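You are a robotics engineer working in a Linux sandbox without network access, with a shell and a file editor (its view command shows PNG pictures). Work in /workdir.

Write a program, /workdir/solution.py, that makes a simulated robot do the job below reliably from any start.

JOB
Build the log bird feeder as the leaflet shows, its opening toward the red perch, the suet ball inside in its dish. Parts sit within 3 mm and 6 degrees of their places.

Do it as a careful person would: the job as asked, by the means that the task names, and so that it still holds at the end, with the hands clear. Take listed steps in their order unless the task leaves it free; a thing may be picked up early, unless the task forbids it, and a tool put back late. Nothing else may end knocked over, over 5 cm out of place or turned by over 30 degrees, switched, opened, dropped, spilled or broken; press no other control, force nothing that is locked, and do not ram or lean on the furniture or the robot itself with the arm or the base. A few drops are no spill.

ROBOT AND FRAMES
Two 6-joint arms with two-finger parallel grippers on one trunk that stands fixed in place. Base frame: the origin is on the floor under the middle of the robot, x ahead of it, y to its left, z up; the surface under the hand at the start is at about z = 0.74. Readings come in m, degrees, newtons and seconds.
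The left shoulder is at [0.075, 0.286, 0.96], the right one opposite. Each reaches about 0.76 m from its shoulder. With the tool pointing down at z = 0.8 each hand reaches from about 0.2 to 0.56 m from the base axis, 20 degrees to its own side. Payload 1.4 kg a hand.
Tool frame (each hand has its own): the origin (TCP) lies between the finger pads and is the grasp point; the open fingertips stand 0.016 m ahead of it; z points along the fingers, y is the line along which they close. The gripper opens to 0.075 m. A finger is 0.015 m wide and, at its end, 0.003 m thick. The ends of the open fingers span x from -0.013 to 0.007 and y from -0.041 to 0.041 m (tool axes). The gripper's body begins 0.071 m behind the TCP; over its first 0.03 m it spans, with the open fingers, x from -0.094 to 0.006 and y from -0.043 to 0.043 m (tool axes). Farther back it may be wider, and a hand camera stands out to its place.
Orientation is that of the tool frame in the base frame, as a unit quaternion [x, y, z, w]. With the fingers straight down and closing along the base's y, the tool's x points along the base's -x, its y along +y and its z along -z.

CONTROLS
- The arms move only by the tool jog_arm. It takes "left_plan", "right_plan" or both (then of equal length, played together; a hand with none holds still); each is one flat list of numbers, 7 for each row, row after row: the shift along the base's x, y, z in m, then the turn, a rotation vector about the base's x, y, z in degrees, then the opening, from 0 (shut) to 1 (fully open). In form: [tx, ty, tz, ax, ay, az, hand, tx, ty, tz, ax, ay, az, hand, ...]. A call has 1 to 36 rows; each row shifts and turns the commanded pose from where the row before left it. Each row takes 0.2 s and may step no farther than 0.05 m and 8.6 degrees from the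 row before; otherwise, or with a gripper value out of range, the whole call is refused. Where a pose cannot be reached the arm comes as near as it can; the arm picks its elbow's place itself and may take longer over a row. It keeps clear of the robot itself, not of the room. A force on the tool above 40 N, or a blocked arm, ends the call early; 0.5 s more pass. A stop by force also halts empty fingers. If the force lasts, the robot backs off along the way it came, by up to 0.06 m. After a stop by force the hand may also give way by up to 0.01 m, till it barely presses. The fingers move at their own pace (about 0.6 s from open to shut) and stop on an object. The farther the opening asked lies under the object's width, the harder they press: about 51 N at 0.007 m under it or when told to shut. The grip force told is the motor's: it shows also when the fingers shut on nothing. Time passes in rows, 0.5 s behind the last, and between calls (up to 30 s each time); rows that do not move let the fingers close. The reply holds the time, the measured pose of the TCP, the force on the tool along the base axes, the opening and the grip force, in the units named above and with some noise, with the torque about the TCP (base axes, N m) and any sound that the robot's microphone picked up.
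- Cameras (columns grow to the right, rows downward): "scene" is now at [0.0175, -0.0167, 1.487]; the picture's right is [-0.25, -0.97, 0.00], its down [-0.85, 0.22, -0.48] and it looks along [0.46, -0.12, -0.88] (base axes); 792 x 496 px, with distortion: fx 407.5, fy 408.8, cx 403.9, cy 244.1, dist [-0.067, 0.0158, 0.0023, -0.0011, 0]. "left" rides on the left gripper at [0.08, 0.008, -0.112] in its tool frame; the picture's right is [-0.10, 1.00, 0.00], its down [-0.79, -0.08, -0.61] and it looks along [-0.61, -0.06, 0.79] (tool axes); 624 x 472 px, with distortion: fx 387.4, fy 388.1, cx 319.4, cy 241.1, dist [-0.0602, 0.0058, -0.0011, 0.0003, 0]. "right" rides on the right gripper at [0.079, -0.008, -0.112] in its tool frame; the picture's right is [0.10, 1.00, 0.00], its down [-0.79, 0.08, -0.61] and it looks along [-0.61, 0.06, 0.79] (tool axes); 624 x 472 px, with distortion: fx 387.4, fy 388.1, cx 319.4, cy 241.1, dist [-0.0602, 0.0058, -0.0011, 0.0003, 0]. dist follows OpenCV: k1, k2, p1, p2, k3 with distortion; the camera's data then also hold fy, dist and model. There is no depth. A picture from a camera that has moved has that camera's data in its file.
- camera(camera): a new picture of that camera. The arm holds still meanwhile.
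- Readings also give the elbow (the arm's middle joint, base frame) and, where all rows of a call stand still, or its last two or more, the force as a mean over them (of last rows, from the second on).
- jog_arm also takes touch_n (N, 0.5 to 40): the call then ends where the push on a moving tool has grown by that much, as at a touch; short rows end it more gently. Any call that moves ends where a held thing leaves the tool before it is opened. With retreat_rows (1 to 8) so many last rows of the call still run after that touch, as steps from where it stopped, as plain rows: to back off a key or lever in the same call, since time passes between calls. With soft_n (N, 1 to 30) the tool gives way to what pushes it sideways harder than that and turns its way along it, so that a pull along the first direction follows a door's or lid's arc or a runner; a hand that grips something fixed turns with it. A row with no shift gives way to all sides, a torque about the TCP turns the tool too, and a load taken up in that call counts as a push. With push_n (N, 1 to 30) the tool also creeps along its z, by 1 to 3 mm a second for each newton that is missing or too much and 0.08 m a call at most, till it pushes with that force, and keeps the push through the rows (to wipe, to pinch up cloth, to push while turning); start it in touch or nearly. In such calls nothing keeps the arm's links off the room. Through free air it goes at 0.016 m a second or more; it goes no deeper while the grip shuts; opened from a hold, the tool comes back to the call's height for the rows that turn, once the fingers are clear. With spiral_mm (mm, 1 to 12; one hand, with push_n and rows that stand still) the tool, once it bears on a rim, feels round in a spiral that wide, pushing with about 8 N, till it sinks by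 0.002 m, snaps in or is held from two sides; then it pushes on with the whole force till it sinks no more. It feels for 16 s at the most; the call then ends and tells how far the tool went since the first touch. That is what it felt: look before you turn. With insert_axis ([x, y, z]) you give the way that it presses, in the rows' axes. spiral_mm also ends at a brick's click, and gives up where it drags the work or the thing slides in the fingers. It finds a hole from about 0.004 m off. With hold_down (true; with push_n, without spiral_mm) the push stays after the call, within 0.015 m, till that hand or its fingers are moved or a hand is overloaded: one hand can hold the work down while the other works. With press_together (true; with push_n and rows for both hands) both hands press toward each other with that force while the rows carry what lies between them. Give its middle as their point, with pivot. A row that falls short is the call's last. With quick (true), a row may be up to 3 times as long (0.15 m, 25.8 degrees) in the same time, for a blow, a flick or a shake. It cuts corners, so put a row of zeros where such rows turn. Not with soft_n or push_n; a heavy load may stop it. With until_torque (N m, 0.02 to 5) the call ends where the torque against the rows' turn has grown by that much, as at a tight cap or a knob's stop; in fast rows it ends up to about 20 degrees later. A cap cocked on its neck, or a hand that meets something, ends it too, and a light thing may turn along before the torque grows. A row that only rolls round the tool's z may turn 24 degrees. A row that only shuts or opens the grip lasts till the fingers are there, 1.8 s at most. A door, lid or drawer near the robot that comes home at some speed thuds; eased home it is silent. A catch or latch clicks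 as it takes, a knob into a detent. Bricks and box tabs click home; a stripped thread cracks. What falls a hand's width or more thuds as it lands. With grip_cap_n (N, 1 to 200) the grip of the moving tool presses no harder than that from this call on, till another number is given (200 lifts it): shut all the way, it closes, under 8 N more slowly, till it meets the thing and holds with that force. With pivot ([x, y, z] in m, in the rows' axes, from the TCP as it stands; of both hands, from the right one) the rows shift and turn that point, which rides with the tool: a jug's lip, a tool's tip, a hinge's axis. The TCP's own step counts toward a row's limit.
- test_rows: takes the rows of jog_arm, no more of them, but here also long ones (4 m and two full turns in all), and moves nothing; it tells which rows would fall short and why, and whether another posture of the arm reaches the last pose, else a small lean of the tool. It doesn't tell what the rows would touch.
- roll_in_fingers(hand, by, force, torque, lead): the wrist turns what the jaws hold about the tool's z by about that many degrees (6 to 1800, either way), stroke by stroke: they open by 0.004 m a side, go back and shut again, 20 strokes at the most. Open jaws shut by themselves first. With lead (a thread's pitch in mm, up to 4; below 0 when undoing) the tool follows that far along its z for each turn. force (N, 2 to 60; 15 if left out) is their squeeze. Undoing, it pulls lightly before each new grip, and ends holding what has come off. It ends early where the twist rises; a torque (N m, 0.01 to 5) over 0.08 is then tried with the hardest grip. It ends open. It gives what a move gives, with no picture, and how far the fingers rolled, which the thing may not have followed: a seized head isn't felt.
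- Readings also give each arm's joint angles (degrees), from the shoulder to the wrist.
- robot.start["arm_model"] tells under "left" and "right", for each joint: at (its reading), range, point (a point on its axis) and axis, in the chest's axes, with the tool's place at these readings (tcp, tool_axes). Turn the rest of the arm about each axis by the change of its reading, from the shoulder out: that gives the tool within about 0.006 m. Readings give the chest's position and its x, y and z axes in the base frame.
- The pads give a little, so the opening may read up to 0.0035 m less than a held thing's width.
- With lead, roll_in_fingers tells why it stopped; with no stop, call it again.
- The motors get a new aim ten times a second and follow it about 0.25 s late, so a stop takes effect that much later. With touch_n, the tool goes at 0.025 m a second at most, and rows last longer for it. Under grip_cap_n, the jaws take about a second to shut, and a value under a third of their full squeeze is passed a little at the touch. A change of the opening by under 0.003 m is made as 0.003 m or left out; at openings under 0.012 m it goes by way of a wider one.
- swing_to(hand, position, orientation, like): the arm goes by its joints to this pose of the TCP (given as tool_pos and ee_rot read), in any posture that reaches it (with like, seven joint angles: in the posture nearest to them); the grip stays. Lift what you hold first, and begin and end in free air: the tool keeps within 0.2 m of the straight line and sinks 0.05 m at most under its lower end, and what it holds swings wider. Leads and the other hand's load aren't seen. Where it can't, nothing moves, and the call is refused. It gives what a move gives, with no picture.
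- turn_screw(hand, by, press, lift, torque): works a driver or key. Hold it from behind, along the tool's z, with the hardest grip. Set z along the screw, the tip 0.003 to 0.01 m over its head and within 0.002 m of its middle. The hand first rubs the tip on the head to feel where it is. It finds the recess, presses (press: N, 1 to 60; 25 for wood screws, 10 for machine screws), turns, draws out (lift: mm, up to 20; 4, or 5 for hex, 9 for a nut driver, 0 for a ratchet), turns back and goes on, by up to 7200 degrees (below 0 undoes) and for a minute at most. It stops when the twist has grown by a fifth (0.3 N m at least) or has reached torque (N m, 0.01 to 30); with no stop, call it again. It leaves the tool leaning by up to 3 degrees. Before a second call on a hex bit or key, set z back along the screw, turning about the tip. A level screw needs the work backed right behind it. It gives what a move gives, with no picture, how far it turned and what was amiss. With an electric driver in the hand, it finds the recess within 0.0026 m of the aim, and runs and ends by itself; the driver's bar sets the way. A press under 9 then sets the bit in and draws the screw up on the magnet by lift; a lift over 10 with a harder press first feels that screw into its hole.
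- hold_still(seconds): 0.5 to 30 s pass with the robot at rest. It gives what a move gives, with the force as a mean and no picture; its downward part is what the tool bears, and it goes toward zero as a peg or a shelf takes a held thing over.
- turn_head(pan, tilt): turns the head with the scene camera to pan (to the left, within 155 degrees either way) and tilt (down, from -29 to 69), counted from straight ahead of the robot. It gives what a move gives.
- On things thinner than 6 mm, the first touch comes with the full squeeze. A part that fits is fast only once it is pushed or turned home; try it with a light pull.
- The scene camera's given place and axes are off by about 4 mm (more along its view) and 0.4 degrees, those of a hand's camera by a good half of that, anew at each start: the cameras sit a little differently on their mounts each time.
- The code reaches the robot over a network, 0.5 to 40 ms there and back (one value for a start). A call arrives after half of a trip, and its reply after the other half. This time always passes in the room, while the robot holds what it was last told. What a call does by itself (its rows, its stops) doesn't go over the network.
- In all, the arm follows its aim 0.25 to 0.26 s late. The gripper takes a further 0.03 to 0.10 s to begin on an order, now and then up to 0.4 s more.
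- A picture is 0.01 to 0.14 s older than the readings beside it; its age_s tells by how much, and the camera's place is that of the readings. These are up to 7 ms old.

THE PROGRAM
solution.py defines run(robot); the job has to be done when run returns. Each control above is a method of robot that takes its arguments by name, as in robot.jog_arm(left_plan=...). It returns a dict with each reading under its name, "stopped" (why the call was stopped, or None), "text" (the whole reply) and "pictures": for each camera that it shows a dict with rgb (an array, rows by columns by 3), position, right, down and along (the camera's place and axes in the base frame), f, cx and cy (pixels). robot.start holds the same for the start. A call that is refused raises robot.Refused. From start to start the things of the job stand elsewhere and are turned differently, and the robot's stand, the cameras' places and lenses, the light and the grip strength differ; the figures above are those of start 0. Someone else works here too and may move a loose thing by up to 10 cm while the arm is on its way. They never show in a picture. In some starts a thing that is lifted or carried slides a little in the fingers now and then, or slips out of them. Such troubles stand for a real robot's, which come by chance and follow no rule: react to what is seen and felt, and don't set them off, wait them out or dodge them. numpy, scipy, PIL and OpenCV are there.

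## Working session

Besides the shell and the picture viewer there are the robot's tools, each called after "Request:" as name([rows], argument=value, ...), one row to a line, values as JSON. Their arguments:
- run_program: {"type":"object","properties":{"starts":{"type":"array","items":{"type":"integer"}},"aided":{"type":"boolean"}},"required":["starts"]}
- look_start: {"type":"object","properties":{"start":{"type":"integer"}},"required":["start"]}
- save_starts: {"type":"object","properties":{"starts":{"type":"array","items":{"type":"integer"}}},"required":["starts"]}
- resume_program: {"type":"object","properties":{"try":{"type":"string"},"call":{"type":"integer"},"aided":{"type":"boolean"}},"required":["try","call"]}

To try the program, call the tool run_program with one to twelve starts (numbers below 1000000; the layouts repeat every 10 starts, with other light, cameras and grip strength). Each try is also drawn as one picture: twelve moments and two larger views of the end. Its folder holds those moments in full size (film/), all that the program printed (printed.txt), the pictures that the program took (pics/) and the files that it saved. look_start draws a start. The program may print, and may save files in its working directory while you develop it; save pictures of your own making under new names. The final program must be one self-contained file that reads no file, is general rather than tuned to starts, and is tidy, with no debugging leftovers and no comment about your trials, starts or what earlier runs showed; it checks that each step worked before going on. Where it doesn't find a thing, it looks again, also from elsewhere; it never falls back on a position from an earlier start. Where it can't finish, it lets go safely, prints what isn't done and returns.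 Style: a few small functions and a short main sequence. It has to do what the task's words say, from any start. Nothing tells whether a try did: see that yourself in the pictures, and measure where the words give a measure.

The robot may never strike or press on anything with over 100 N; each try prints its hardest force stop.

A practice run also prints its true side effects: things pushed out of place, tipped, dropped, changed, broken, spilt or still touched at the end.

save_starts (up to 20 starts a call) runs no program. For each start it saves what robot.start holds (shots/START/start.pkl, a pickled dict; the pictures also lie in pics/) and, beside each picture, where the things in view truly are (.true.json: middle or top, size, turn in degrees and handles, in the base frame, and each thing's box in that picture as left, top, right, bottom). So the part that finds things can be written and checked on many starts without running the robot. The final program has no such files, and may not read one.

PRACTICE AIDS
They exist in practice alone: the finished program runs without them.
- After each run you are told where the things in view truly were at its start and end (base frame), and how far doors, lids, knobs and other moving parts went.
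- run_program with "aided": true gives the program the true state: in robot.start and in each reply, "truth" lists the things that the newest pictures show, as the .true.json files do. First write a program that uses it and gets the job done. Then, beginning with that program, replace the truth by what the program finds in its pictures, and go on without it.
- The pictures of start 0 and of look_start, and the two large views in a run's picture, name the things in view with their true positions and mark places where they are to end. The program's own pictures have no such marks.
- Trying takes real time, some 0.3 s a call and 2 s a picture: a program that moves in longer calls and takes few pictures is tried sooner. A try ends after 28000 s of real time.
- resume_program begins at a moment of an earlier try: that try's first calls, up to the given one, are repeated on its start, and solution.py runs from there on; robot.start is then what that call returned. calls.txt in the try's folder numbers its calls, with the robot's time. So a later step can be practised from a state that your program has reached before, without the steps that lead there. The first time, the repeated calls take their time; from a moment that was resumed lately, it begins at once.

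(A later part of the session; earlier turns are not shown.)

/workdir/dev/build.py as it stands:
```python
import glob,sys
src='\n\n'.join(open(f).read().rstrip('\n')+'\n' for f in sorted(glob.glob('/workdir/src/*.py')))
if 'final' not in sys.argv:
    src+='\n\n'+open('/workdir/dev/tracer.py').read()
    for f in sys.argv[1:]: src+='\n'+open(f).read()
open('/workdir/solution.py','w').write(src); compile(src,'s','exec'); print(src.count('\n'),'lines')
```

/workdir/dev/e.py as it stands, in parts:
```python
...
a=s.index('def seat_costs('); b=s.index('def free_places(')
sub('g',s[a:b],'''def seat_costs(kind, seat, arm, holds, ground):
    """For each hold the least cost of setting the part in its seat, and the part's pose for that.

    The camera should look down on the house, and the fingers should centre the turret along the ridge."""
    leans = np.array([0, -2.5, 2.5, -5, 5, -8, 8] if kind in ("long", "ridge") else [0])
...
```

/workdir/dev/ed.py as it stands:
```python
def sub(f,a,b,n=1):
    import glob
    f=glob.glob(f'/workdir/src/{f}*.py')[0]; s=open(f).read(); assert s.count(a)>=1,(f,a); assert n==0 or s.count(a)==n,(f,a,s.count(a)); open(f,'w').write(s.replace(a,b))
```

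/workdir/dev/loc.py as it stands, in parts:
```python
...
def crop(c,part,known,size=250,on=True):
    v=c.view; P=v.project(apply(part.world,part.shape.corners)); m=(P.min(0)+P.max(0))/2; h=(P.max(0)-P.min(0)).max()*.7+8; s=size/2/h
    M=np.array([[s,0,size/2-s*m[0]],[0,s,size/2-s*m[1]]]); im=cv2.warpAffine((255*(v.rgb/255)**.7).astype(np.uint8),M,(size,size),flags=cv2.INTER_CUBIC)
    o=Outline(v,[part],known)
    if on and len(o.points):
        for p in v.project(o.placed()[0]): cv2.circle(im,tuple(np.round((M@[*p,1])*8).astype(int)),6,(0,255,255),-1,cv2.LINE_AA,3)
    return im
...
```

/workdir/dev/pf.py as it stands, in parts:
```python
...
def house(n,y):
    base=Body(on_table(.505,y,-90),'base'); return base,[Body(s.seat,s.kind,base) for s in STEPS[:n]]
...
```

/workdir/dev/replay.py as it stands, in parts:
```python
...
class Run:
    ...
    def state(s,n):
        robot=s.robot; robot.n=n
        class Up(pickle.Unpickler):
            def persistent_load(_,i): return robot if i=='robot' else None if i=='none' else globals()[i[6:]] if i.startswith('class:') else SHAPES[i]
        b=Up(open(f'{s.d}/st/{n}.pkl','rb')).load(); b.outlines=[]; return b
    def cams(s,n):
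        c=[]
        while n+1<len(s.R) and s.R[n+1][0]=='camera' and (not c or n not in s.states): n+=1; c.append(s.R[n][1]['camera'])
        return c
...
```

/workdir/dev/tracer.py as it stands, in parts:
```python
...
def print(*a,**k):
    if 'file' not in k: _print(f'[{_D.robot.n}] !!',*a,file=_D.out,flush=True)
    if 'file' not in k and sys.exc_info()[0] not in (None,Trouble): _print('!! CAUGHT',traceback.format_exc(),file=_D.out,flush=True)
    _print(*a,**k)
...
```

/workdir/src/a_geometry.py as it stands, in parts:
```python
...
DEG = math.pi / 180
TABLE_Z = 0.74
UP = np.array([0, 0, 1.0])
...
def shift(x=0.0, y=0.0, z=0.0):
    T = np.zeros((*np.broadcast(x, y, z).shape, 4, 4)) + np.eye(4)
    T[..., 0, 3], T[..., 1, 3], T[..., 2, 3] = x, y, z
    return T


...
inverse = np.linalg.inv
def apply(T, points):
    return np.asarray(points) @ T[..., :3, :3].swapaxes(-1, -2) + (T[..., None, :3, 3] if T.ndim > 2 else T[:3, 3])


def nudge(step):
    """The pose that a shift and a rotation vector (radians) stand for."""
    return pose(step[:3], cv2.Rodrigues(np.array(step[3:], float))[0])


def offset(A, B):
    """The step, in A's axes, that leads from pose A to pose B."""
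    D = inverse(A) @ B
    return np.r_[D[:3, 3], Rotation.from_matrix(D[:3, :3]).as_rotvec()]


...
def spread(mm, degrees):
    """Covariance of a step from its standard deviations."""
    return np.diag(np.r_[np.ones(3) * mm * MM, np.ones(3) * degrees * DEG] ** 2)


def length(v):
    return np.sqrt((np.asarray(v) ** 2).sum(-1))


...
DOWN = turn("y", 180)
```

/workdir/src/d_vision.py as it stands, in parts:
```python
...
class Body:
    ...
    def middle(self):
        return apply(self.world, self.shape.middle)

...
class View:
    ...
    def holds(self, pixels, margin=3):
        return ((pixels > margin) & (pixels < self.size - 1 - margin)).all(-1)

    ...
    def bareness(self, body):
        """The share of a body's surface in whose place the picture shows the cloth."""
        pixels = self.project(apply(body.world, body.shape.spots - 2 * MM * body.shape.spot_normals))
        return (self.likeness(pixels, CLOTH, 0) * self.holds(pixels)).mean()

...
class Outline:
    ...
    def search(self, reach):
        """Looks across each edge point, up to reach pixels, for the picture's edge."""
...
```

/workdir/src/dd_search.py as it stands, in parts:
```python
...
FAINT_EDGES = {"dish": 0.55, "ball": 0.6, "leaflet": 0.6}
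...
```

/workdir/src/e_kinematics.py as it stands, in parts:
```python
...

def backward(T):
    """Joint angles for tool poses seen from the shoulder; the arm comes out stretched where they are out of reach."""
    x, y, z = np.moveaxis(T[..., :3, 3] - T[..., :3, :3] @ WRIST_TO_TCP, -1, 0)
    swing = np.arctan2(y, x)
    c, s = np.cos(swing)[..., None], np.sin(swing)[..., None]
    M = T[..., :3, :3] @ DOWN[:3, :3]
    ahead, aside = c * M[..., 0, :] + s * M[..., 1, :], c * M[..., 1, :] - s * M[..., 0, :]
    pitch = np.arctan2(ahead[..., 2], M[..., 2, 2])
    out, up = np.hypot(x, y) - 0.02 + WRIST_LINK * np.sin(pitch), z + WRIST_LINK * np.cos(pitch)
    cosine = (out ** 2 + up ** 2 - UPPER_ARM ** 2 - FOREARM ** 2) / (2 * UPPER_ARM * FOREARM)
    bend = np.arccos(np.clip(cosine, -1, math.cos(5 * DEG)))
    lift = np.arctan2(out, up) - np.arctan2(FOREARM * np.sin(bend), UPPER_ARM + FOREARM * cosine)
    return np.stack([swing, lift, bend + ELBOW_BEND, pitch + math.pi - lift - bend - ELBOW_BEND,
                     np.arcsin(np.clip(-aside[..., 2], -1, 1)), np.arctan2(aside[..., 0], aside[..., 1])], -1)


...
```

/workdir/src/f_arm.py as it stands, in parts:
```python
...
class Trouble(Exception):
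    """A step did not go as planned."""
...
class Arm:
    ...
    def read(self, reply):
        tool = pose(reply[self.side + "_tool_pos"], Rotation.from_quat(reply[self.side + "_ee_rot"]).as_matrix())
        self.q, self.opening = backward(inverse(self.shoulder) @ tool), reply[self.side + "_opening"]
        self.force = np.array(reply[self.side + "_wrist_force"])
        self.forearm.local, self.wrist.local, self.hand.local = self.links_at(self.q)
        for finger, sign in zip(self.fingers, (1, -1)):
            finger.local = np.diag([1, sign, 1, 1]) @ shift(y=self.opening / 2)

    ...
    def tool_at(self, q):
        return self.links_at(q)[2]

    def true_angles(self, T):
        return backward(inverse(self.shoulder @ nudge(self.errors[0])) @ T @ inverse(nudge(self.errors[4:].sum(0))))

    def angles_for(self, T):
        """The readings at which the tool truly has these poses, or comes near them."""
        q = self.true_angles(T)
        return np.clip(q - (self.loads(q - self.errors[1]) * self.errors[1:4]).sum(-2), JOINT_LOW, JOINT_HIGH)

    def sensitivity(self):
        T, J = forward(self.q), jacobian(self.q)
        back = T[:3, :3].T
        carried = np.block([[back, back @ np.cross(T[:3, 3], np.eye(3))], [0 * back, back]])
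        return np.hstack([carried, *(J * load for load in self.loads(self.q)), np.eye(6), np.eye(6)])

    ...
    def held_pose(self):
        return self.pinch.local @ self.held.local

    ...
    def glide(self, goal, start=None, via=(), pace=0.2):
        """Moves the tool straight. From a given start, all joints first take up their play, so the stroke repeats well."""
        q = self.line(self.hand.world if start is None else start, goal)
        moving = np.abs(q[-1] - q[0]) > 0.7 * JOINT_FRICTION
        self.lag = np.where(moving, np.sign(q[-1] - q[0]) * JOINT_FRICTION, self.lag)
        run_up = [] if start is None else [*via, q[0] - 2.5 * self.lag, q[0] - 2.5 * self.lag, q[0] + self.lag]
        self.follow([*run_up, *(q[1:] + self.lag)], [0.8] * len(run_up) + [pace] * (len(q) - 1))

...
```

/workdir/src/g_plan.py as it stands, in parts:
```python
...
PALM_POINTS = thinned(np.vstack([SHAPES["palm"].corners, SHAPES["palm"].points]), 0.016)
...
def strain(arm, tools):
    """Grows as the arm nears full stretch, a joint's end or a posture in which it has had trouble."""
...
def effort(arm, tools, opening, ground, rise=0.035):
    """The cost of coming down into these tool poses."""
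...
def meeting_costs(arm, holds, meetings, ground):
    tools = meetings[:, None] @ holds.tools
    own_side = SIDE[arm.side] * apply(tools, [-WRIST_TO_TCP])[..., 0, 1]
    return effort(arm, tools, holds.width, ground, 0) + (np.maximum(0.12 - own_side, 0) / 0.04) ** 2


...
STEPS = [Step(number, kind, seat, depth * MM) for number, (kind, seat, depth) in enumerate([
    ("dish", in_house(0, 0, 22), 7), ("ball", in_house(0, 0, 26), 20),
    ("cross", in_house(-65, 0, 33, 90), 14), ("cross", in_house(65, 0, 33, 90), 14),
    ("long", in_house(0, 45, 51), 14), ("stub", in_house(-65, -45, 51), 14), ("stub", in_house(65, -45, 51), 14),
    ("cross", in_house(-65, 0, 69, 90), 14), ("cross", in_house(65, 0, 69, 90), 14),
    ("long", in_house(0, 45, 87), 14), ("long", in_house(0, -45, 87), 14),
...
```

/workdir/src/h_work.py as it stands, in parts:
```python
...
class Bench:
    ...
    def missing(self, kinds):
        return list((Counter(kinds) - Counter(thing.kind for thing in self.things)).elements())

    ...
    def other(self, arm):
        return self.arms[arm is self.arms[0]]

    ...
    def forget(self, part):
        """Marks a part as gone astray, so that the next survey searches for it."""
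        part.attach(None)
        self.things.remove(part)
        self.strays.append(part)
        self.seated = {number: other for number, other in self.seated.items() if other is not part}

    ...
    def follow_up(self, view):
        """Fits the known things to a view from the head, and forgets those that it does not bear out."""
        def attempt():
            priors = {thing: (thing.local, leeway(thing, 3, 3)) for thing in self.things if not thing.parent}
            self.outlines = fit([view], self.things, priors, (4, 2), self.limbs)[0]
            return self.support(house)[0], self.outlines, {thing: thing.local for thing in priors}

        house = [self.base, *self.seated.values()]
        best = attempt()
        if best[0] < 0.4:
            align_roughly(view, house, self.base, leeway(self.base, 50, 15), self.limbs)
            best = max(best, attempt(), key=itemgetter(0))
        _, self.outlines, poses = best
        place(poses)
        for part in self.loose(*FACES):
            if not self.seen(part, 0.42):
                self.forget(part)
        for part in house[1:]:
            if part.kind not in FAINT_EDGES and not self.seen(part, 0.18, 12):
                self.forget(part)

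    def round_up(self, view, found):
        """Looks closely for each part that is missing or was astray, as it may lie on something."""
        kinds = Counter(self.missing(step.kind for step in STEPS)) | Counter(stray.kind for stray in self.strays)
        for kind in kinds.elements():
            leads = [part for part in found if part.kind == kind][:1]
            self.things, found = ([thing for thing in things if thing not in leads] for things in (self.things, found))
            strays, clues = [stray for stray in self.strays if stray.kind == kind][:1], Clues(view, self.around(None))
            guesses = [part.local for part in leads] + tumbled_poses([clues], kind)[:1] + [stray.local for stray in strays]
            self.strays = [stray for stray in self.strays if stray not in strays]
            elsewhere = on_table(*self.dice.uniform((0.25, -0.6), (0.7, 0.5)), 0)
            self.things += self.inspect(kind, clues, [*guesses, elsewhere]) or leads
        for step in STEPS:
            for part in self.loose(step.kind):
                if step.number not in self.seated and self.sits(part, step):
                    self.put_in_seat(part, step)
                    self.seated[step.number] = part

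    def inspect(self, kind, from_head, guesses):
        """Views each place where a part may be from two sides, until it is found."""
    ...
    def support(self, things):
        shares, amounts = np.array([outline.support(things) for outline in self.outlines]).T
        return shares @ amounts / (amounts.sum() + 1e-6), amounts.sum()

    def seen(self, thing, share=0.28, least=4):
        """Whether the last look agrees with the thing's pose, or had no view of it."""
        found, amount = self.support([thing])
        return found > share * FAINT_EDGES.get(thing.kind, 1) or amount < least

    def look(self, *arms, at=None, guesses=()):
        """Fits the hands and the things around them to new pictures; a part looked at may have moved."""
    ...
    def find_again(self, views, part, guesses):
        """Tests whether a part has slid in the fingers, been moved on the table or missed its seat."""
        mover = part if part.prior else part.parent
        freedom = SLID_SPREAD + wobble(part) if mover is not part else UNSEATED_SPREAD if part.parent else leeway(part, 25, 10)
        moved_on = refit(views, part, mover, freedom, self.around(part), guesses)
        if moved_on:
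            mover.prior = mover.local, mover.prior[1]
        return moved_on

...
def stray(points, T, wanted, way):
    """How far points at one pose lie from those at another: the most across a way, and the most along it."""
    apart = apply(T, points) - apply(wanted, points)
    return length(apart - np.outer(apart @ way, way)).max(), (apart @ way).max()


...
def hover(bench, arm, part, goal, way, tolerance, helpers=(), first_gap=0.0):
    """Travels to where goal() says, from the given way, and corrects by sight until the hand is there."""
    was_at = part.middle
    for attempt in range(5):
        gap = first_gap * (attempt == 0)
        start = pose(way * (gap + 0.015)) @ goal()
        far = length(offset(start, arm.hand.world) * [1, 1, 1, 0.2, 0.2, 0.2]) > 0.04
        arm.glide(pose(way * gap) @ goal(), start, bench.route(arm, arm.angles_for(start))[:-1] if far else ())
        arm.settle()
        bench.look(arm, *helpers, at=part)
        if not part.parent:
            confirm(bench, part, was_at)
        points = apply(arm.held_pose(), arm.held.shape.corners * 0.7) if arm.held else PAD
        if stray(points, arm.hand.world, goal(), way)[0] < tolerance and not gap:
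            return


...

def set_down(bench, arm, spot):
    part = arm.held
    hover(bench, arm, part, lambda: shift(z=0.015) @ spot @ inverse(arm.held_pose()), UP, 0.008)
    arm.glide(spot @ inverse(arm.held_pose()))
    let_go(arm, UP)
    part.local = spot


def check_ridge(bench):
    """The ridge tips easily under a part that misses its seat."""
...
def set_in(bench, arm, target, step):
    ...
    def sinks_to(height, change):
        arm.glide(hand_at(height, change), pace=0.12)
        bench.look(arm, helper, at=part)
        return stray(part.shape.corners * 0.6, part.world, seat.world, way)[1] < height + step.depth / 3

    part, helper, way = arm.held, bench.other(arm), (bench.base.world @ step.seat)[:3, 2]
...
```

View /workdir/view/a.png

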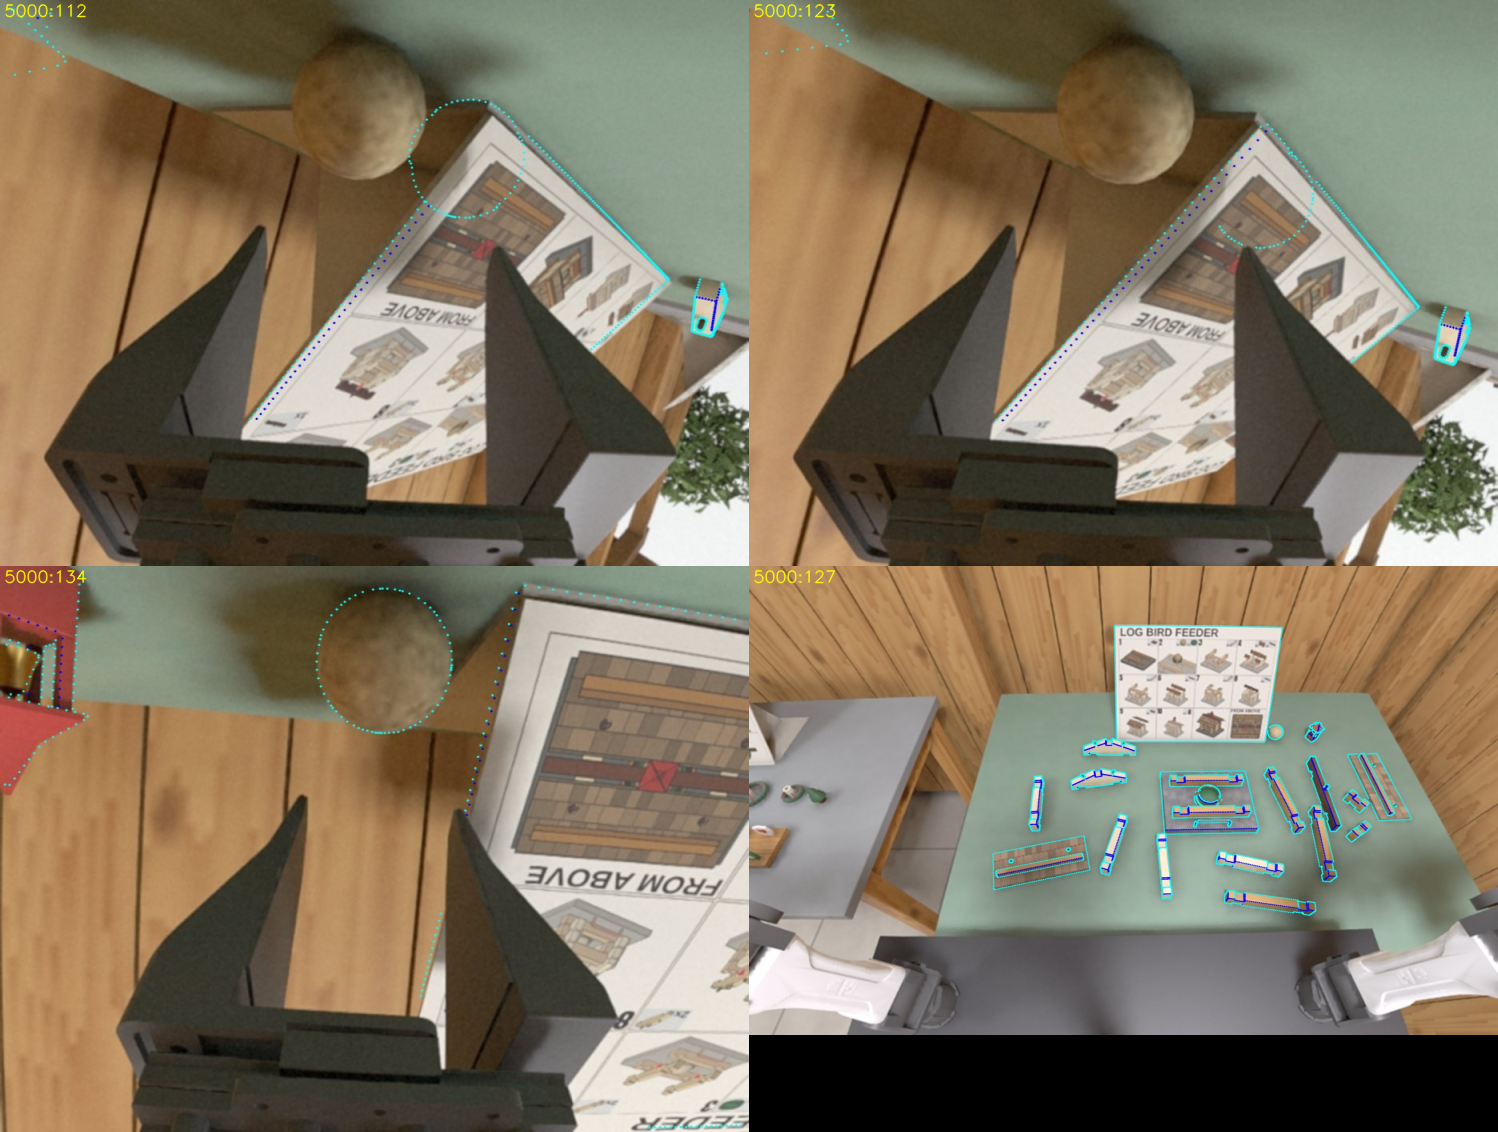

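```bash
cd /workdir/dev; export OMP_NUM_THREADS=1; cat > a_.py <<'E'
from ed import sub
sub('h','''        if stray(points, arm.hand.world, goal(), way)[0] < tolerance and not gap:
            return
''','''        across = stray(points, arm.hand.world, goal(), way)[0]
        if across < tolerance and not gap:
            break
    if across > tolerance + 0.006:
        raise Trouble(f"the {arm.side} hand does not come to its place")
''')
sub('h','''        return stray(part.shape.corners * 0.6, part.world, seat.world, way)[1] < height + step.depth / 3
''','''        across, above = stray(part.shape.corners * 0.6, part.world, seat.world, way)
        return across < 0.008 and above < height + step.depth / (4 if part.kind == "ridge" else 3)
''')
sub('h','''def set_down(bench, arm, spot):
    part = arm.held
    hover(bench, arm, part, lambda: shift(z=0.015) @ spot @ inverse(arm.held_pose()), UP, 0.008)
    arm.glide(spot @ inverse(arm.held_pose()))
''','''def set_down(bench, arm, spot):
    def hand_at(height):
        tool = spot @ inverse(arm.held_pose())
        return shift(z=height + max(0, TABLE_Z + 0.004 - apply(tool, PALM_POINTS)[:, 2].min())) @ tool

    part = arm.held
    hover(bench, arm, part, lambda: hand_at(0.015), UP, 0.008)
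    arm.glide(hand_at(0))
''')
sub('h','''        for part in house[1:]:
            if part.kind not in FAINT_EDGES and not self.seen(part, 0.18, 12):
                self.forget(part)
''','''        for part in house[1:]:
            if part.kind not in FAINT_EDGES and not self.seen(part, 0.18, 12) and not self.bears_something(part):
                self.forget(part)

    def bears_something(self, part):
        """Whether the last look clearly shows a part of a higher layer in its seat."""
        above = [self.support([other]) for other in self.seated.values() if other.middle[2] > part.middle[2] + 0.01]
        return part.kind != "roof" and any(share > 0.35 and amount > 15 for share, amount in above)
''')
sub('h','''            self.things += self.inspect(kind, clues, [*guesses, elsewhere]) or leads
''','''            if kind in self.missing(step.kind for step in STEPS):
                self.things += self.inspect(kind, clues, [*guesses, elsewhere]) or leads
''')
sub('h','''        mover = part if part.prior else part.parent
''','''        if part.inspected and not part.parent and views[0].bareness(part) < 0.1:
            return False
        mover = part if part.prior else part.parent
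''')
sub('e','''def backward(T):
    """Joint angles for tool poses seen from the shoulder; the arm comes out stretched where they are out of reach."""''','''def backward(T, least_bend=5 * DEG):
    """Joint angles for tool poses seen from the shoulder; the arm comes out stretched where they are out of reach."""''')
sub('e','math.cos(5 * DEG)','math.cos(least_bend)')
sub('f','''    def true_angles(self, T):
        return backward(inverse(self.shoulder @ nudge(self.errors[0])) @ T @ inverse(nudge(self.errors[4:].sum(0))))
''','''    def true_angles(self, T, **limit):
        return backward(inverse(self.shoulder @ nudge(self.errors[0])) @ T @ inverse(nudge(self.errors[4:].sum(0))), **limit)
''')
sub('f','''        """The readings at which the tool truly has these poses, or comes near them."""
        q = self.true_angles(T)
''','''        """The readings at which the tool truly has these poses, or comes near them with the elbow still bent."""
        q = self.true_angles(T, least_bend=max(9 * DEG + self.errors[1, 2], 5 * DEG))
''')
E
python a_.py; python build.py; cat smoke.py; cat plan.py
```

```text
2010 lines
from replay import *
import re
def fake_jog(b):
    def jog(**k):
        side=[s for s in SIDE if s+'_plan' in k][0]; arm=[a for a in b.arms if a.side==side][0]
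        T=arm.shoulder@forward(arm.aim)
        return {side+'_tool_pos':T[:3,3],side+'_ee_rot':Rotation.from_matrix(T[:3,:3]).as_quat(),side+'_opening':arm.grip,side+'_wrist_force':[0,0,0],'stopped':None,'text':''}
    return jog
for name in sys.argv[1:]:
    R=Run(name); L=open(R.d+'/out.txt').read().split('\n')
    for i,l in enumerate(L):
        if ' SEAT ' in l:
            n=int(re.match(r'\[(\d+)',L[i+1]).group(1))-2
            if n not in R.states: continue
            b=R.state(n); R.robot.jog_arm=fake_jog(b); arm=b.holder; h=b.other(arm); old=h.hand.world.copy()
            n0=nearness(h,old[None],arm)[0]
            t=time.time(); pt=apply(b.base.world@b.due.seat,arm.held.shape.middle)
            b.watch(h,pt,-55*SIDE[h.side],0.38)
            print(name,n,arm.held.kind,arm.side,'near %.1f -> %.1f'%(n0,nearness(h,h.hand.world[None],arm)[0]),'moved',(h.hand.world-old)[:3,3].round(3)*1e3,'dist %.2f'%length(h.camera.world[:3,3]-pt),'%.1fs'%(time.time()-t))
from lib import *
class R: start=pickle.load(open('/workdir/shots/0/start.pkl','rb'))
LAY=pickle.load(open('layouts.pkl','rb'))
BY=[-.2,-.19,0,-.19,-.195,-.25,-.245,-.195,-.143,-.15]
def desc(T):
    return f"tilt{math.degrees(math.acos(-T[2,2])):.0f} lean{math.degrees(math.asin(T[2,1])):.0f}"
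def world(s):
    base=Body(on_table(.505,BY[s],-90),'base'); leaf=Body(on_table(.718,BY[s]+(.113 if s==2 else 0),-90),'leaflet')
    P=[Body(T,k) for k,T in true_parts(s)]+[Body(T if s!=1 else on_table(.64,-.2,0),k) for k,T in LAY[s] if k=='ball']
    return base,leaf,P,np.array([[.14,BY[s]-.6],[.92,BY[s]+.6]])
if __name__=='__main__':
  print(len(FINGER_POINTS),len(PALM_POINTS),{k:len(holds_of(k).cost) for k in FACES})
  for s in map(int,sys.argv[1:]):
    arms=[Arm(R,h) for h in SIDE]; base,leaf,P,table=world(s); fixed=[base,leaf]; t=time.time(); print('start',s)
    for _,kind,seat,depth in STEPS:
        seat=base.world@seat; txt=''; part=None; held=None
        for leg_no in range(4):
            if held is None:
                g=Ground(table,fixed+P); best=None
                for sk in (4,60):
                    cand=[(p,[(a,picks_of(p,a,g,sk)) for a in arms]) for p in ([part] if part else P) if p.kind==kind]
                    p,opt=min(cand,key=lambda c:min(h.cost.min(initial=99)+2*(a.side=='left') for a,h in c[1]))
                    if min(h.cost.min(initial=99) for a,h in opt)<4: break
                part=p
            else: opt=[held]
            leg=Journey(kind,seat,arms,Ground(table,fixed+[p for p in P if p is not part])).next_leg(opt)
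            if not leg.action: txt+=f' STUCK {part.world[:2,3]} picks {[h.cost.min(initial=99) for a,h in opt]}'; break
            if held is None:
                mis=math.degrees(math.acos(min(1,leg.hold.approach[:3,1]@leg.hold.tools[:3,1])))
                txt+=f' pick {leg.arm.side[0]} {part.world[:2,3]} c{leg.hold.cost:.1f} {desc(part.world@leg.hold.approach)} mis{mis:.0f} x{leg.hold.tools[0,3]*1e3:.0f} o{leg.hold.opening*1e3:.0f}'
            txt+=f' > {leg.action} c{leg.cost:.1f}'; part.local=leg.target; held=None
            if leg.action=='seat': txt+=f' {leg.arm.side[0]} {desc(leg.target@leg.hold.tools)} q{(leg.arm.angles_for(leg.target@leg.hold.tools)/DEG).round()[2:]}'; break
            if leg.action=='hand': held=(arms[leg.arm is arms[0]],Holds(leg.taker_hold.tools[None],np.array([leg.taker_hold.width]),np.zeros(1)))
        part.local=seat; P.remove(part); fixed.append(part)
        if len(sys.argv)==2 or leg.cost>4.5 or 'mis0' not in txt.split('>')[0] or kind=='roof': print('  ',kind,txt)
    print('   time',time.time()-t)
```

```bash
cd /workdir/dev; export OMP_NUM_THREADS=1; cat > a_.py <<'E'
import glob,re
for f in sorted(glob.glob('/workdir/runs/02[4678]_start*/out.txt')):
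    L=open(f).read().split('\n')
    for i,l in enumerate(L):
        m=re.search(r'(DRAG|PICK|DOWN|HAND|SEAT) ',l)
        if not m: continue
        j=i+1; looks=[]
        while j<len(L) and not re.search('shut|survey|CHECK|Trouble',L[j]):
            if ' look ' in L[j]: looks.append(L[j])
            j+=1
        lim={'DRAG':2,'PICK':6,'DOWN':3,'HAND':6,'SEAT':99}[m.group(1)]
        if len(looks)>=lim:
            print(f.split('/')[3],l[:70],len(looks),[ (re.search(r'err\((\S+ \S+ \S+)',x) or [0,''])[1] for x in looks[3:6]])
E
python a_.py
```

```text
024_start1009 [551 2105s] DRAG roof right (737 -606 750) 2 []
024_start1015 [241 863s] HAND stub right (351 -10 1018) tilt91 lean80 q(68 8 147 -65 6 ['-9.0 -41.5 -41.1', '-9.3 -43.2 -42.7', '-1.9 -3.0 -3.8']
024_start1019 [125 417s] PICK ball right (633 -191 770) tilt27 lean-0 c0.6 at(-0 0 2 6 ['-16.9 3.7 -38.5', '6.5 2.0 3.3', '-0.2 1.5 -4.7']
024_start1019 [604 2262s] DRAG roof right (730 -609 750) 2 []
026_start3002 [257 575s] PICK cross right (277 231 767) tilt35 lean-0 c1.3 at(-8 0 2 6 ['-1.5 -2.9 -2.3', '2.1 -2.1 -0.7', '4.4 3.1 2.8']
026_start3003 [318 746s] PICK long right (660 -479 767) tilt53 lean0 c3.3 at(82 -0 2 6 ['0.5 -3.4 -0.8', '0.9 -3.1 -0.7', '0.6 -1.6 -1.2']
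027_start4003 [352 1103s] PICK long right (666 -486 766) tilt53 lean0 c3.4 at(82 -0  6 ['-35.7 -5.9 -28.4', '-31.9 -5.7 -29.4', '0.9 -2.4 -0.8']
027_start4009 [548 1778s] DRAG roof right (741 -596 750) 2 []
028_start5000 [85 218s] PICK cross right (621 -199 768) tilt43 lean0 c2.5 at(-39 0 2 7 ['-24.7 -8.6 -31.7', '-39.8 -4.9 -28.9', '4.7 -0.5 -1.6']
028_start5000 [493 1598s] PICK gable left (669 71 776) tilt61 lean3 c5.8 at(-14 0 31 6 ['4.5 2.3 -6.7', '-0.6 -5.7 2.5', '-0.4 -2.9 -1.2']
028_start5003 [295 828s] PICK cross left (319 -148 760) tilt3 lean-0 c3.2 at(-26 -3  6 ['0.4 6.4 3.7', '-0.1 -5.2 -1.2', '0.1 4.8 3.8']
028_start5009 [593 1890s] DRAG roof right (742 -612 750) 2 []
028_start5019 [630 2056s] DRAG roof right (749 -603 750) 2 []
```

```bash
cd /workdir/dev; export OMP_NUM_THREADS=1; cat > a_.py <<'E'
from ed import sub
sub('h','''        gap = first_gap * (attempt == 0)
''','''        if arm.held and arm.shortfall(goal()) > 0.01:
            raise Trouble(f"the {part.kind} cannot be brought to its place as it is held")
        gap = first_gap * (attempt == 0)
''')
sub('f','''    def sensitivity(self):
''','''    def shortfall(self, T):
        return length(offset(self.tool_at(self.angles_for(T)), T)[:3])

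    def sensitivity(self):
''')
sub('g','''    return effort(arm, tools, holds.width, ground, 0) + (np.maximum(0.12 - own_side, 0) / 0.04) ** 2
''','''    drawn_back = np.minimum(strain(arm, tools @ shift(z=-0.045)) / 2, 3)
    return effort(arm, tools, holds.width, ground, 0) + drawn_back + (np.maximum(0.12 - own_side, 0) / 0.04) ** 2
''')
E
python a_.py; python build.py; python hd.py 28_5002; grep -h "HAND" ../runs/02[4678]_*/out.txt | cut -c1-100
```

```text
2016 lines
28_5002 lon  0.7  0.0 | lon  0.0 -0.1 | gab -0.0 -0.1 | gab -0.0 -0.1 | rid  0.3  0.3 | roo  1.1  0.0 | roo -0.2  0.1 | tur  0.0  0.1
mean [[ 0.7   0.04 -0.03 -0.03  0.34  1.08 -0.21  0.04]
 [ 0.05 -0.08 -0.09 -0.06  0.33  0.02  0.13  0.06]] 
rms [[0.7  0.04 0.03 0.03 0.34 1.08 0.21 0.04]
 [0.05 0.08 0.09 0.06 0.33 0.02 0.13 0.06]]
[527 2007s] HAND roof left (428 19 916) tilt60 lean25 q(-16 44 85 59 -62 108)
[544 1993s] HAND roof left (408 -2 934) tilt42 lean-7 q(-26 39 78 57 -41 81)
[511 1953s] HAND roof left (414 5 924) tilt49 lean-8 q(-22 45 74 58 -49 75)
[581 2177s] HAND roof left (415 7 923) tilt48 lean-8 q(-21 45 74 61 -50 75)
[475 1886s] HAND roof left (415 7 921) tilt48 lean-8 q(-20 49 69 67 -49 75)
[477 1781s] HAND roof left (429 14 920) tilt60 lean25 q(-17 47 79 64 -62 109)
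[549 2046s] HAND roof left (429 15 921) tilt60 lean26 q(-18 44 84 59 -60 107)
[514 1906s] HAND roof left (415 6 924) tilt48 lean-7 q(-21 46 72 65 -48 74)
[241 863s] HAND stub right (351 -10 1018) tilt91 lean80 q(68 8 147 -65 -73 -79)
[525 2149s] HAND roof left (416 8 922) tilt48 lean-7 q(-20 45 75 64 -48 76)
[557 2058s] HAND roof left (428 16 917) tilt60 lean26 q(-17 45 82 61 -59 108)
[640 1542s] HAND roof left (428 18 916) tilt59 lean25 q(-16 44 85 60 -61 107)
[909 2243s] HAND turret right (438 -13 936) tilt52 lean45 q(25 16 122 -9 26 -93)
[466 1179s] HAND roof left (417 34 891) tilt56 lean-26 q(-22 47 68 70 -57 -69)
[437 1112s] HAND gable right (470 -18 985) tilt64 lean-21 q(23 14 107 7 46 51)
[530 1371s] HAND roof left (415 36 885) tilt66 lean-25 q(-19 47 77 60 -68 -64)
[446 1096s] HAND roof left (408 -2 935) tilt42 lean-7 q(-25 39 78 58 -41 80)
[480 1196s] HAND roof left (415 7 922) tilt49 lean-7 q(-22 44 76 59 -48 73)
[664 1609s] HAND roof left (416 7 922) tilt49 lean-8 q(-21 45 75 61 -50 76)
[413 1025s] HAND gable left (452 10 908) tilt79 lean59 q(-24 25 136 -52 -54 -73)
[486 1236s] HAND roof left (411 1 929) tilt46 lean-8 q(-22 42 77 63 -46 79)
[491 1180s] HAND roof left (414 5 922) tilt49 lean-8 q(-20 49 69 67 -51 74)
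[577 1844s] HAND roof left (428 17 918) tilt60 lean25 q(-16 43 86 59 -62 108)
[565 1886s] HAND roof left (414 6 924) tilt49 lean-8 q(-21 42 79 59 -51 76)
[501 1649s] HAND roof left (414 37 885) tilt66 lean-26 q(-18 46 77 62 -68 -65)
[457 1483s] HAND roof left (408 -2 933) tilt42 lean-7 q(-25 40 77 59 -42 78)
[463 1483s] HAND gable left (463 5 942) tilt52 lean-44 q(-22 38 75 38 -47 3)
[483 1557s] HAND gable left (479 9 928) tilt59 lean-48 q(-20 43 73 35 -55 -1)
[556 1847s] HAND ridge right (451 -19 979) tilt34 lean25 q(23 40 61 64 31 -60)
[616 2065s] HAND roof left (428 14 919) tilt61 lean25 q(-18 42 89 53 -60 109)
[376 1170s] HAND cross left (349 20 1034) tilt66 lean-66 q(-21 16 98 40 -66 29)
[611 2069s] HAND roof left (428 18 917) tilt59 lean25 q(-17 43 86 58 -60 110)
[287 900s] HAND cross left (441 17 981) tilt53 lean52 q(-36 5 123 2 -17 -111)
[518 1741s] HAND roof left (415 7 922) tilt48 lean-8 q(-21 47 72 65 -49 76)
[491 1564s] HAND roof left (417 34 892) tilt55 lean-26 q(-22 49 63 72 -57 -68)
[495 1623s] HAND roof left (428 13 918) tilt60 lean25 q(-15 47 80 66 -62 105)
[564 1708s] HAND roof left (414 5 921) tilt49 lean-8 q(-22 45 75 62 -49 72)
[505 1595s] HAND roof left (415 6 922) tilt49 lean-7 q(-22 46 73 62 -48 75)
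[525 1670s] HAND roof left (415 6 922) tilt48 lean-8 q(-20 43 78 61 -50 75)
[580 1941s] HAND roof left (414 6 923) tilt49 lean-7 q(-21 46 72 63 -51 75)
[477 1570s] HAND roof left (416 37 887) tilt67 lean-25 q(-18 45 78 61 -68 -66)
[471 1467s] HAND roof left (409 -0 934) tilt42 lean-7 q(-23 40 77 60 -41 77)
[312 872s] HAND cross left (474 17 1023) tilt43 lean-43 q(-23 27 73 42 -28 54)
[406 1205s] HAND long right (395 -28 996) tilt56 lean43 q(23 24 84 45 52 5)
[554 1833s] HAND roof left (416 8 923) tilt49 lean-8 q(-21 43 78 60 -50 76)
[493 1634s] HAND roof left (413 4 922) tilt49 lean-8 q(-21 47 72 65 -49 77)
[513 1647s] HAND roof left (417 32 890) tilt55 lean-25 q(-22 45 70 68 -56 -68)
[505 1622s] HAND roof left (414 5 922) tilt49 lean-8 q(-20 48 71 67 -51 73)
[473 1513s] HAND roof left (414 5 923) tilt49 lean-8 q(-22 44 76 61 -50 72)
[553 1698s] HAND roof left (415 6 922) tilt49 lean-7 q(-21 45 76 62 -48 74)
[503 1630s] HAND roof left (415 7 923) tilt48 lean-8 q(-22 42 79 58 -48 73)
[246 646s] HAND long right (516 -35 956) tilt55 lean-43 q(23 20 102 12 40 92)
[590 1891s] HAND roof left (415 7 922) tilt49 lean-8 q(-21 44 78 61 -49 74)
```

```bash
cd /workdir/dev; export OMP_NUM_THREADS=1; python - <<'E'
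from ed import sub
sub('g','''    drawn_back = np.minimum(strain(arm, tools @ shift(z=-0.045)) / 2, 3)
    return effort(arm, tools, holds.width, ground, 0) + drawn_back +''','''    cornered = np.isinf(strain(arm, tools @ shift(z=-0.04)))
    return effort(arm, tools, holds.width, ground, 0) + 3 * cornered +''')
E
ls ../runs/028_start5002; cat ../runs/028_start5002/printed.txt | head; cat drift.py; cat hd.py; grep -A1 "CHECK" ../runs/028_start5002/out.txt | grep look | sed 's/.*err/err/' | cut -c1-50
```

```text
calls.txt
film
film.png
o
out.txt
pics
printed.txt
rec.pkl
rec.pkl1
rec.pkl2
rec.pkl3
rec.pkl4
rec.pkl5
rec.pkl6
rec.pkl7
solution.py
st
from replay import *
import re
from multiprocessing import Pool
def one(name):
    R=Run(name); L=open(R.d+'/out.txt').read().split('\n'); out=[name]
    for i,l in enumerate(L):
        if 'CHECK' in l:
            n=int(re.match(r'\[(\d+)',l).group(1))
            if n not in R.states: continue
            m=max(s for s in R.states if s<n); bb=R.state(m); arm=bb.holder; part=arm.held; step=bb.due
            bb.look(arm,bb.other(arm),at=None); rel=(apply(inverse(bb.base.world),part.middle)-apply(step.seat,part.shape.middle))*1e3
            b=R.state(n); parts=[t for t in b.things if t.parent is b.base]
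            for p in parts:
                if p.kind not in('ball','dish'): p.prior=p.prior[0],spread([2,2,0.15],[0.6,0.2,0.7])
            arms=[[a for a in b.arms if a.side==s][0] for s in R.cams(n)]
            b.look(*arms)
            order=[*b.seated.values()]+[p for p in parts if p not in b.seated.values()]
            d=[(apply(p.local,p.shape.middle)-apply(p.prior[0],p.shape.middle))[1]*1e3 for p in order[2:]]
            out.append(f'{step.kind:6} {arm.side[0]} rel x{rel[1]:5.1f} y{-rel[0]:5.1f} z{rel[2]:4.1f} F{arm.force.round(0)} | '+' '.join(f'{x:4.1f}' for x in d))
    return '\n'.join(out)
with Pool(4) as p:
    for o in p.map(one,sys.argv[1:]): print(o)
"""shift of the seated parts between consecutive head pictures (direct image alignment)"""
from replay import *
def gray(v): return cv2.GaussianBlur(np.log(v.rgb+10),(0,0),0.7)
def moves(name,first=9):
    R=Run(name); ns=[x for x in R.states if R.R[x][0]=='camera' and R.R[x][1]['camera']=='scene']; P0=R.R[ns[0]][2]['pictures']['scene']; per={}
    for n in ns:
        p=R.R[n][2]['pictures']['scene']
        if length(np.subtract(p['along'],P0['along']))>.02: continue
        b=R.state(n); per[len(b.seated)]=(b,p)
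    out={}
    for k in range(first,17):
        if k not in per or k+1 not in per: continue
        (b0,p0),(b,p1)=per[k],per[k+1]; v0,v1=(View(p,Body(camera_pose(p))) for p in (p0,p1)); b.follow_up(v1)
        px=np.mgrid[:v1.size[0],:v1.size[1]].T; house=[b.base,*[b.seated[i] for i in sorted(b.seated)]]
        d,_,own=(a.reshape(px.shape[:2]) for a in v1.cast(v1.rays(px.reshape(-1,2).astype(float)),house))
        g0,g1=gray(v0),gray(v1); gy,gx=np.gradient((g0+g1)/2,axis=(0,1)); dt=g1-g0; dt-=cv2.GaussianBlur(dt,(0,0),3); gx=gx-cv2.GaussianBlur(gx,(0,0),3); gy=gy-cv2.GaussianBlur(gy,(0,0),3)
        new=cv2.dilate((own==k+1).astype(np.uint8),np.ones((9,9)))>0
        def flow(ids):
            m=(cv2.dilate(np.isin(own,ids).astype(np.uint8),np.ones((3,3)))>0)&~new; A=np.c_[gx[m].ravel(),gy[m].ravel()]; y=-dt[m].ravel(); w=np.ones(len(y))
            for _ in range(5): s=np.linalg.lstsq(A*w[:,None],y*w,rcond=None)[0]; w=1/np.sqrt(1+((y-A@s)/.03)**2)
            return s
        top=[i+1 for i in range(max(k-2,0),k)]; c=house[top[-1]].middle; J=np.array([(v1.project(c+e)-v1.project(c)) for e in np.eye(3)[:2]*MM]).T
        out[k]=np.linalg.solve(J,flow(top)-flow([0]))
    return out
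if __name__=='__main__':
  A=[]
  for name in sys.argv[1:]:
    o=moves(name); print(name,' | '.join(f'{STEPS[k].kind[:3]} {v[0]:4.1f} {v[1]:4.1f}' for k,v in o.items()),flush=True); A.append([o.get(k,[0,0]) for k in range(9,17)])
  A=np.array(A); print('mean',A.mean(0).T,'\nrms',np.sqrt((A**2).mean(0)).T)
err(-0.8 1.7 -0.1 -0.4 -0.2 -0.0) F(1 -0 -1) 1.7
err(0.8 -0.1 0.0 -0.0 -0.0 -0.0) F(1 1 -1) 1.3
err(-0.5 0.0 0.0 0.1 -0.0 0.0) F(0 0 -3) 1.7
err(0.6 0.4 0.1 -0.1 0.0 0.1) F(1 -1 -2) 1.8
err(0.9 -0.3 0.1 -0.0 0.1 -0.0) F(1 0 -2) 1.9
err(0.3 -0.8 0.1 0.1 0.1 -1.7) F(1 -0 -1) 1.8
err(0.3 -0.0 -0.2 0.0 0.1 0.2) F(-0 1 -3) 1.4
err(1.0 0.1 0.2 -0.0 0.1 0.5) F(1 -0 -3) 2.1
err(0.2 1.0 -0.0 -0.5 -0.2 -0.1) F(1 1 -3) 1.9
err(-1.6 0.8 0.1 -0.3 -0.0 0.1) F(-9 -2 -1) 2.0
err(0.2 -0.8 -0.3 0.1 0.0 -0.4) F(0 0 -2) 2.4
err(-1.0 -0.5 0.5 -0.1 -0.1 0.0) F(-6 5 -2) 2.2
err(-0.1 0.0 0.3 -0.0 0.1 0.2) F(-6 6 -2) 3.1
err(-1.2 0.2 -0.3 0.1 0.1 0.0) F(-7 -4 -2) 2.3
err(-0.6 -0.7 0.5 -0.1 -0.3 -0.1) F(3 1 -3) 3.5
err(-1.7 -0.1 -0.3 0.2 0.2 -0.5) F(1 2 -2) 3.0
err(-0.1 0.6 -0.2 -0.2 0.1 -0.1) F(-6 4 -4) 1.6
```

```bash
cd /workdir/dev; export OMP_NUM_THREADS=1; python build.py; cat > fin.py <<'E'
"""offsets of seated parts (world x,y mm) at the CHECK looks of the last steps, loose priors"""
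from replay import *
import re
def audit(R,n):
    b=R.state(n); parts=[t for t in b.things if t.parent is b.base]
    for p in parts:
        if p.kind not in('ball','dish'): p.prior=p.prior[0],spread([2.5,2.5,0.15],[0.6,0.2,0.7])
    arms=[[a for a in b.arms if a.side==s][0] for s in R.cams(n)]
    b.look(*arms)
    order=[b.seated[i] for i in sorted(b.seated)]+[p for p in parts if p not in b.seated.values()]
    return np.array([(apply(p.local,p.shape.middle)-apply(p.prior[0],p.shape.middle))[[1,0]]*[1e3,-1e3] for p in order]),[p.kind for p in order]
if __name__=='__main__':
  for name in [a for a in sys.argv[1:] if '_' in a]:
    R=Run(name); L=open(R.d+'/out.txt').read().split('\n')
    ns=[int(re.match(r'\[(\d+)',l).group(1)) for l in L if 'CHECK' in l]
    for n in ns[2:] if 'all' in sys.argv else ns[-1:]:
        d,k=audit(R,n)
        print(name,' '.join(f'{kk[:2]}({x:.1f},{y:.1f})' for kk,(x,y) in list(zip(k,d))[2 if 'all' in sys.argv else 7:]),'max %.1f'%length(d[2:]).max(),flush=True)
E
timeout 570 python fin.py $(ls ../runs | grep "^02[78]" | sed 's/^0//; s/start//')
```

```text
2016 lines
27_2000 cr(-1.2,2.2) cr(-0.0,-0.0) lo(1.0,-0.6) lo(0.6,-0.4) ga(0.2,-0.1) ga(0.7,-0.2) ri(0.3,-0.7) ro(1.2,-0.7) ro(0.3,0.1) tu(0.1,-0.7) max 2.5
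27_4000 cr(0.4,0.3) cr(-0.0,-0.0) lo(0.7,0.2) lo(0.8,0.7) ga(0.0,0.7) ga(0.7,0.4) ri(0.9,1.2) ro(0.9,-0.1) ro(-0.1,0.3) tu(0.8,1.4) max 1.6
27_4001 cr(-0.3,0.5) cr(-0.4,-0.0) lo(0.7,1.2) lo(0.1,0.5) ga(0.5,1.1) ga(1.1,0.6) ri(0.7,1.4) ro(1.6,0.9) ro(0.3,2.3) tu(0.5,0.6) max 2.3
27_4002 cr(-0.0,-0.0) cr(0.0,0.3) lo(-0.1,0.0) lo(-0.3,0.8) ga(-0.4,0.2) ga(-0.4,0.2) ri(-0.7,-0.4) ro(0.3,-0.7) ro(-0.4,0.7) tu(-1.2,-0.5) max 1.5
27_4003 cr(-0.6,0.8) cr(-0.0,-0.0) lo(0.5,-0.4) lo(0.6,-0.2) ga(-0.1,-0.6) ga(0.9,-1.4) ri(0.6,-0.2) ro(0.8,-0.5) ro(-0.4,-0.3) tu(0.5,-0.0) max 1.6
27_4004 cr(0.2,0.4) cr(-0.0,-0.0) lo(1.1,0.3) lo(0.3,-0.4) ga(0.5,0.1) ga(1.1,-0.6) ri(0.5,0.3) ro(0.8,-0.9) ro(-0.1,1.3) tu(0.6,0.7) max 1.3
27_4005 cr(-0.2,0.8) cr(-0.0,0.0) lo(0.1,1.5) lo(-0.4,0.7) ga(0.3,0.7) ga(0.0,0.5) ri(0.2,1.1) ro(0.3,0.1) ro(-0.5,1.9) tu(0.6,0.5) max 1.9
27_4006 cr(0.2,-0.4) cr(-0.0,0.3) lo(-0.0,-0.3) lo(-0.3,0.7) ga(-0.0,0.2) ga(0.1,-0.1) ri(-0.1,0.4) ro(-0.0,0.2) ro(-0.2,0.7) tu(0.4,0.6) max 0.8
27_4007 cr(-0.1,0.2) cr(-0.0,0.0) lo(-0.0,0.3) lo(-0.0,0.1) ga(-0.3,0.7) ga(0.0,0.7) ri(0.1,1.4) ro(0.9,0.3) ro(-0.4,1.5) tu(0.3,1.2) max 1.6
27_4008 cr(0.1,0.1) cr(0.0,-0.0) lo(0.5,0.5) lo(0.1,0.3) ga(0.3,0.6) ga(-0.2,0.2) ri(0.1,1.6) ro(1.3,-0.2) ro(-0.1,1.6) tu(0.3,0.5) max 1.6
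27_4009 cr(0.7,-0.5) cr(-0.0,-0.0) lo(1.3,-0.3) lo(0.9,0.2) ga(0.3,0.8) ga(1.4,0.6) ri(0.3,1.1) ro(1.1,1.2) ro(0.2,1.5) tu(-0.2,1.3) max 1.7
27_4010 cr(1.0,0.0) cr(0.0,-0.0) lo(0.8,0.8) lo(0.4,0.4) ga(0.1,1.4) ga(0.7,0.9) ri(0.5,0.7) ro(0.8,1.3) ro(-0.1,2.2) tu(0.4,0.1) max 2.2
28_5000 cr(0.3,0.1) cr(0.0,-0.0) lo(0.1,-0.1) lo(0.2,0.3) ga(0.1,-0.2) ga(0.2,-0.6) ri(-0.2,-0.0) ro(-0.3,-0.3) ro(-0.8,0.4) tu(0.1,-0.5) max 0.9
28_5001 cr(0.6,-0.3) cr(-0.0,-0.0) lo(0.5,0.2) lo(0.6,0.5) ga(0.4,0.7) ga(0.8,-0.4) ri(0.2,0.2) ro(0.3,-0.1) ro(-0.4,1.8) tu(0.0,0.5) max 1.8
28_5002 cr(0.0,-0.0) cr(0.0,0.3) lo(0.4,1.0) lo(-0.0,0.5) ga(1.6,0.3) ga(0.5,0.1) ri(0.5,0.4) ro(0.9,-0.8) ro(0.2,0.6) tu(1.1,0.3) max 1.6
28_5003 cr(1.0,-0.5) cr(1.3,-0.5) lo(2.0,-0.3) lo(1.7,-0.6) ga(2.2,0.2) ga(2.8,-0.2) ri(4.0,0.4) max 4.0
28_5004 cr(0.3,0.2) cr(-0.0,-0.0) lo(0.7,0.6) lo(0.5,0.5) ga(0.2,0.2) ga(0.2,0.4) ri(0.6,0.3) ro(0.3,0.0) ro(-0.3,0.4) tu(0.6,0.5) max 0.9
28_5005 cr(-0.6,0.8) cr(-0.0,0.0) lo(-1.0,0.3) lo(-0.6,0.5) ga(-0.3,0.2) ga(0.3,-0.6) ri(0.1,-0.4) ro(-0.2,-1.0) ro(-0.8,1.5) tu(0.5,-0.7) max 1.7
28_5006 cr(0.3,0.1) cr(-0.0,-0.0) lo(-0.4,0.3) lo(-0.4,0.1) ga(-0.0,-0.6) ga(0.6,-0.8) ri(0.0,0.1) ro(-0.2,-0.5) ro(-0.7,-0.0) tu(0.2,0.4) max 1.0
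28_5007 cr(0.1,0.1) cr(-0.0,-0.0) lo(0.6,0.1) lo(0.7,0.5) ga(0.4,0.1) ga(0.1,0.4) ri(0.0,0.6) ro(0.5,0.1) ro(-0.7,0.8) tu(0.7,-0.2) max 1.1
28_5008 cr(-0.7,2.6) cr(-0.0,-0.0) lo(0.3,-0.7) lo(0.1,-0.5) ga(0.5,-0.3) ga(1.2,-0.8) ri(0.1,0.1) ro(0.5,-0.9) ro(-0.2,0.7) tu(0.4,0.1) max 2.7
28_5009 cr(1.1,0.5) cr(0.0,-0.0) lo(1.6,0.3) lo(0.9,0.5) ga(1.2,0.7) ga(1.0,0.8) ri(0.9,0.7) ro(1.0,1.1) ro(-0.0,2.4) tu(0.7,0.9) max 2.4
28_5013 cr(0.3,0.4) cr(0.0,-0.0) lo(0.7,0.3) lo(0.3,0.5) ga(0.5,0.5) ga(0.7,-0.1) ri(-0.2,0.2) ro(0.4,0.7) ro(-0.4,-0.0) tu(-0.3,-0.3) max 0.9
28_5019 cr(0.1,-0.7) cr(0.0,-0.0) lo(0.3,-1.2) lo(0.3,-0.4) ga(1.1,-0.5) ga(0.8,-0.7) ri(1.2,-0.8) ro(0.9,-0.6) ro(0.1,0.6) tu(1.2,-0.6) max 1.5
```

```bash
cd /workdir; ls runs/028_start5002/film; python -c "
from PIL import Image
im=Image.open('runs/028_start5002/film.png'); print(im.size); w,h=im.size; im.crop((0,int(h*.55),w,h)).save('view/a.png')"
```

```text
00_0s.png
01_49s.png
02_111s.png
03_164s.png
04_266s.png
05_380s.png
06_542s.png
07_653s.png
08_767s.png
09_867s.png
10_1035s.png
11_1163s.png
(1280, 1000)
```

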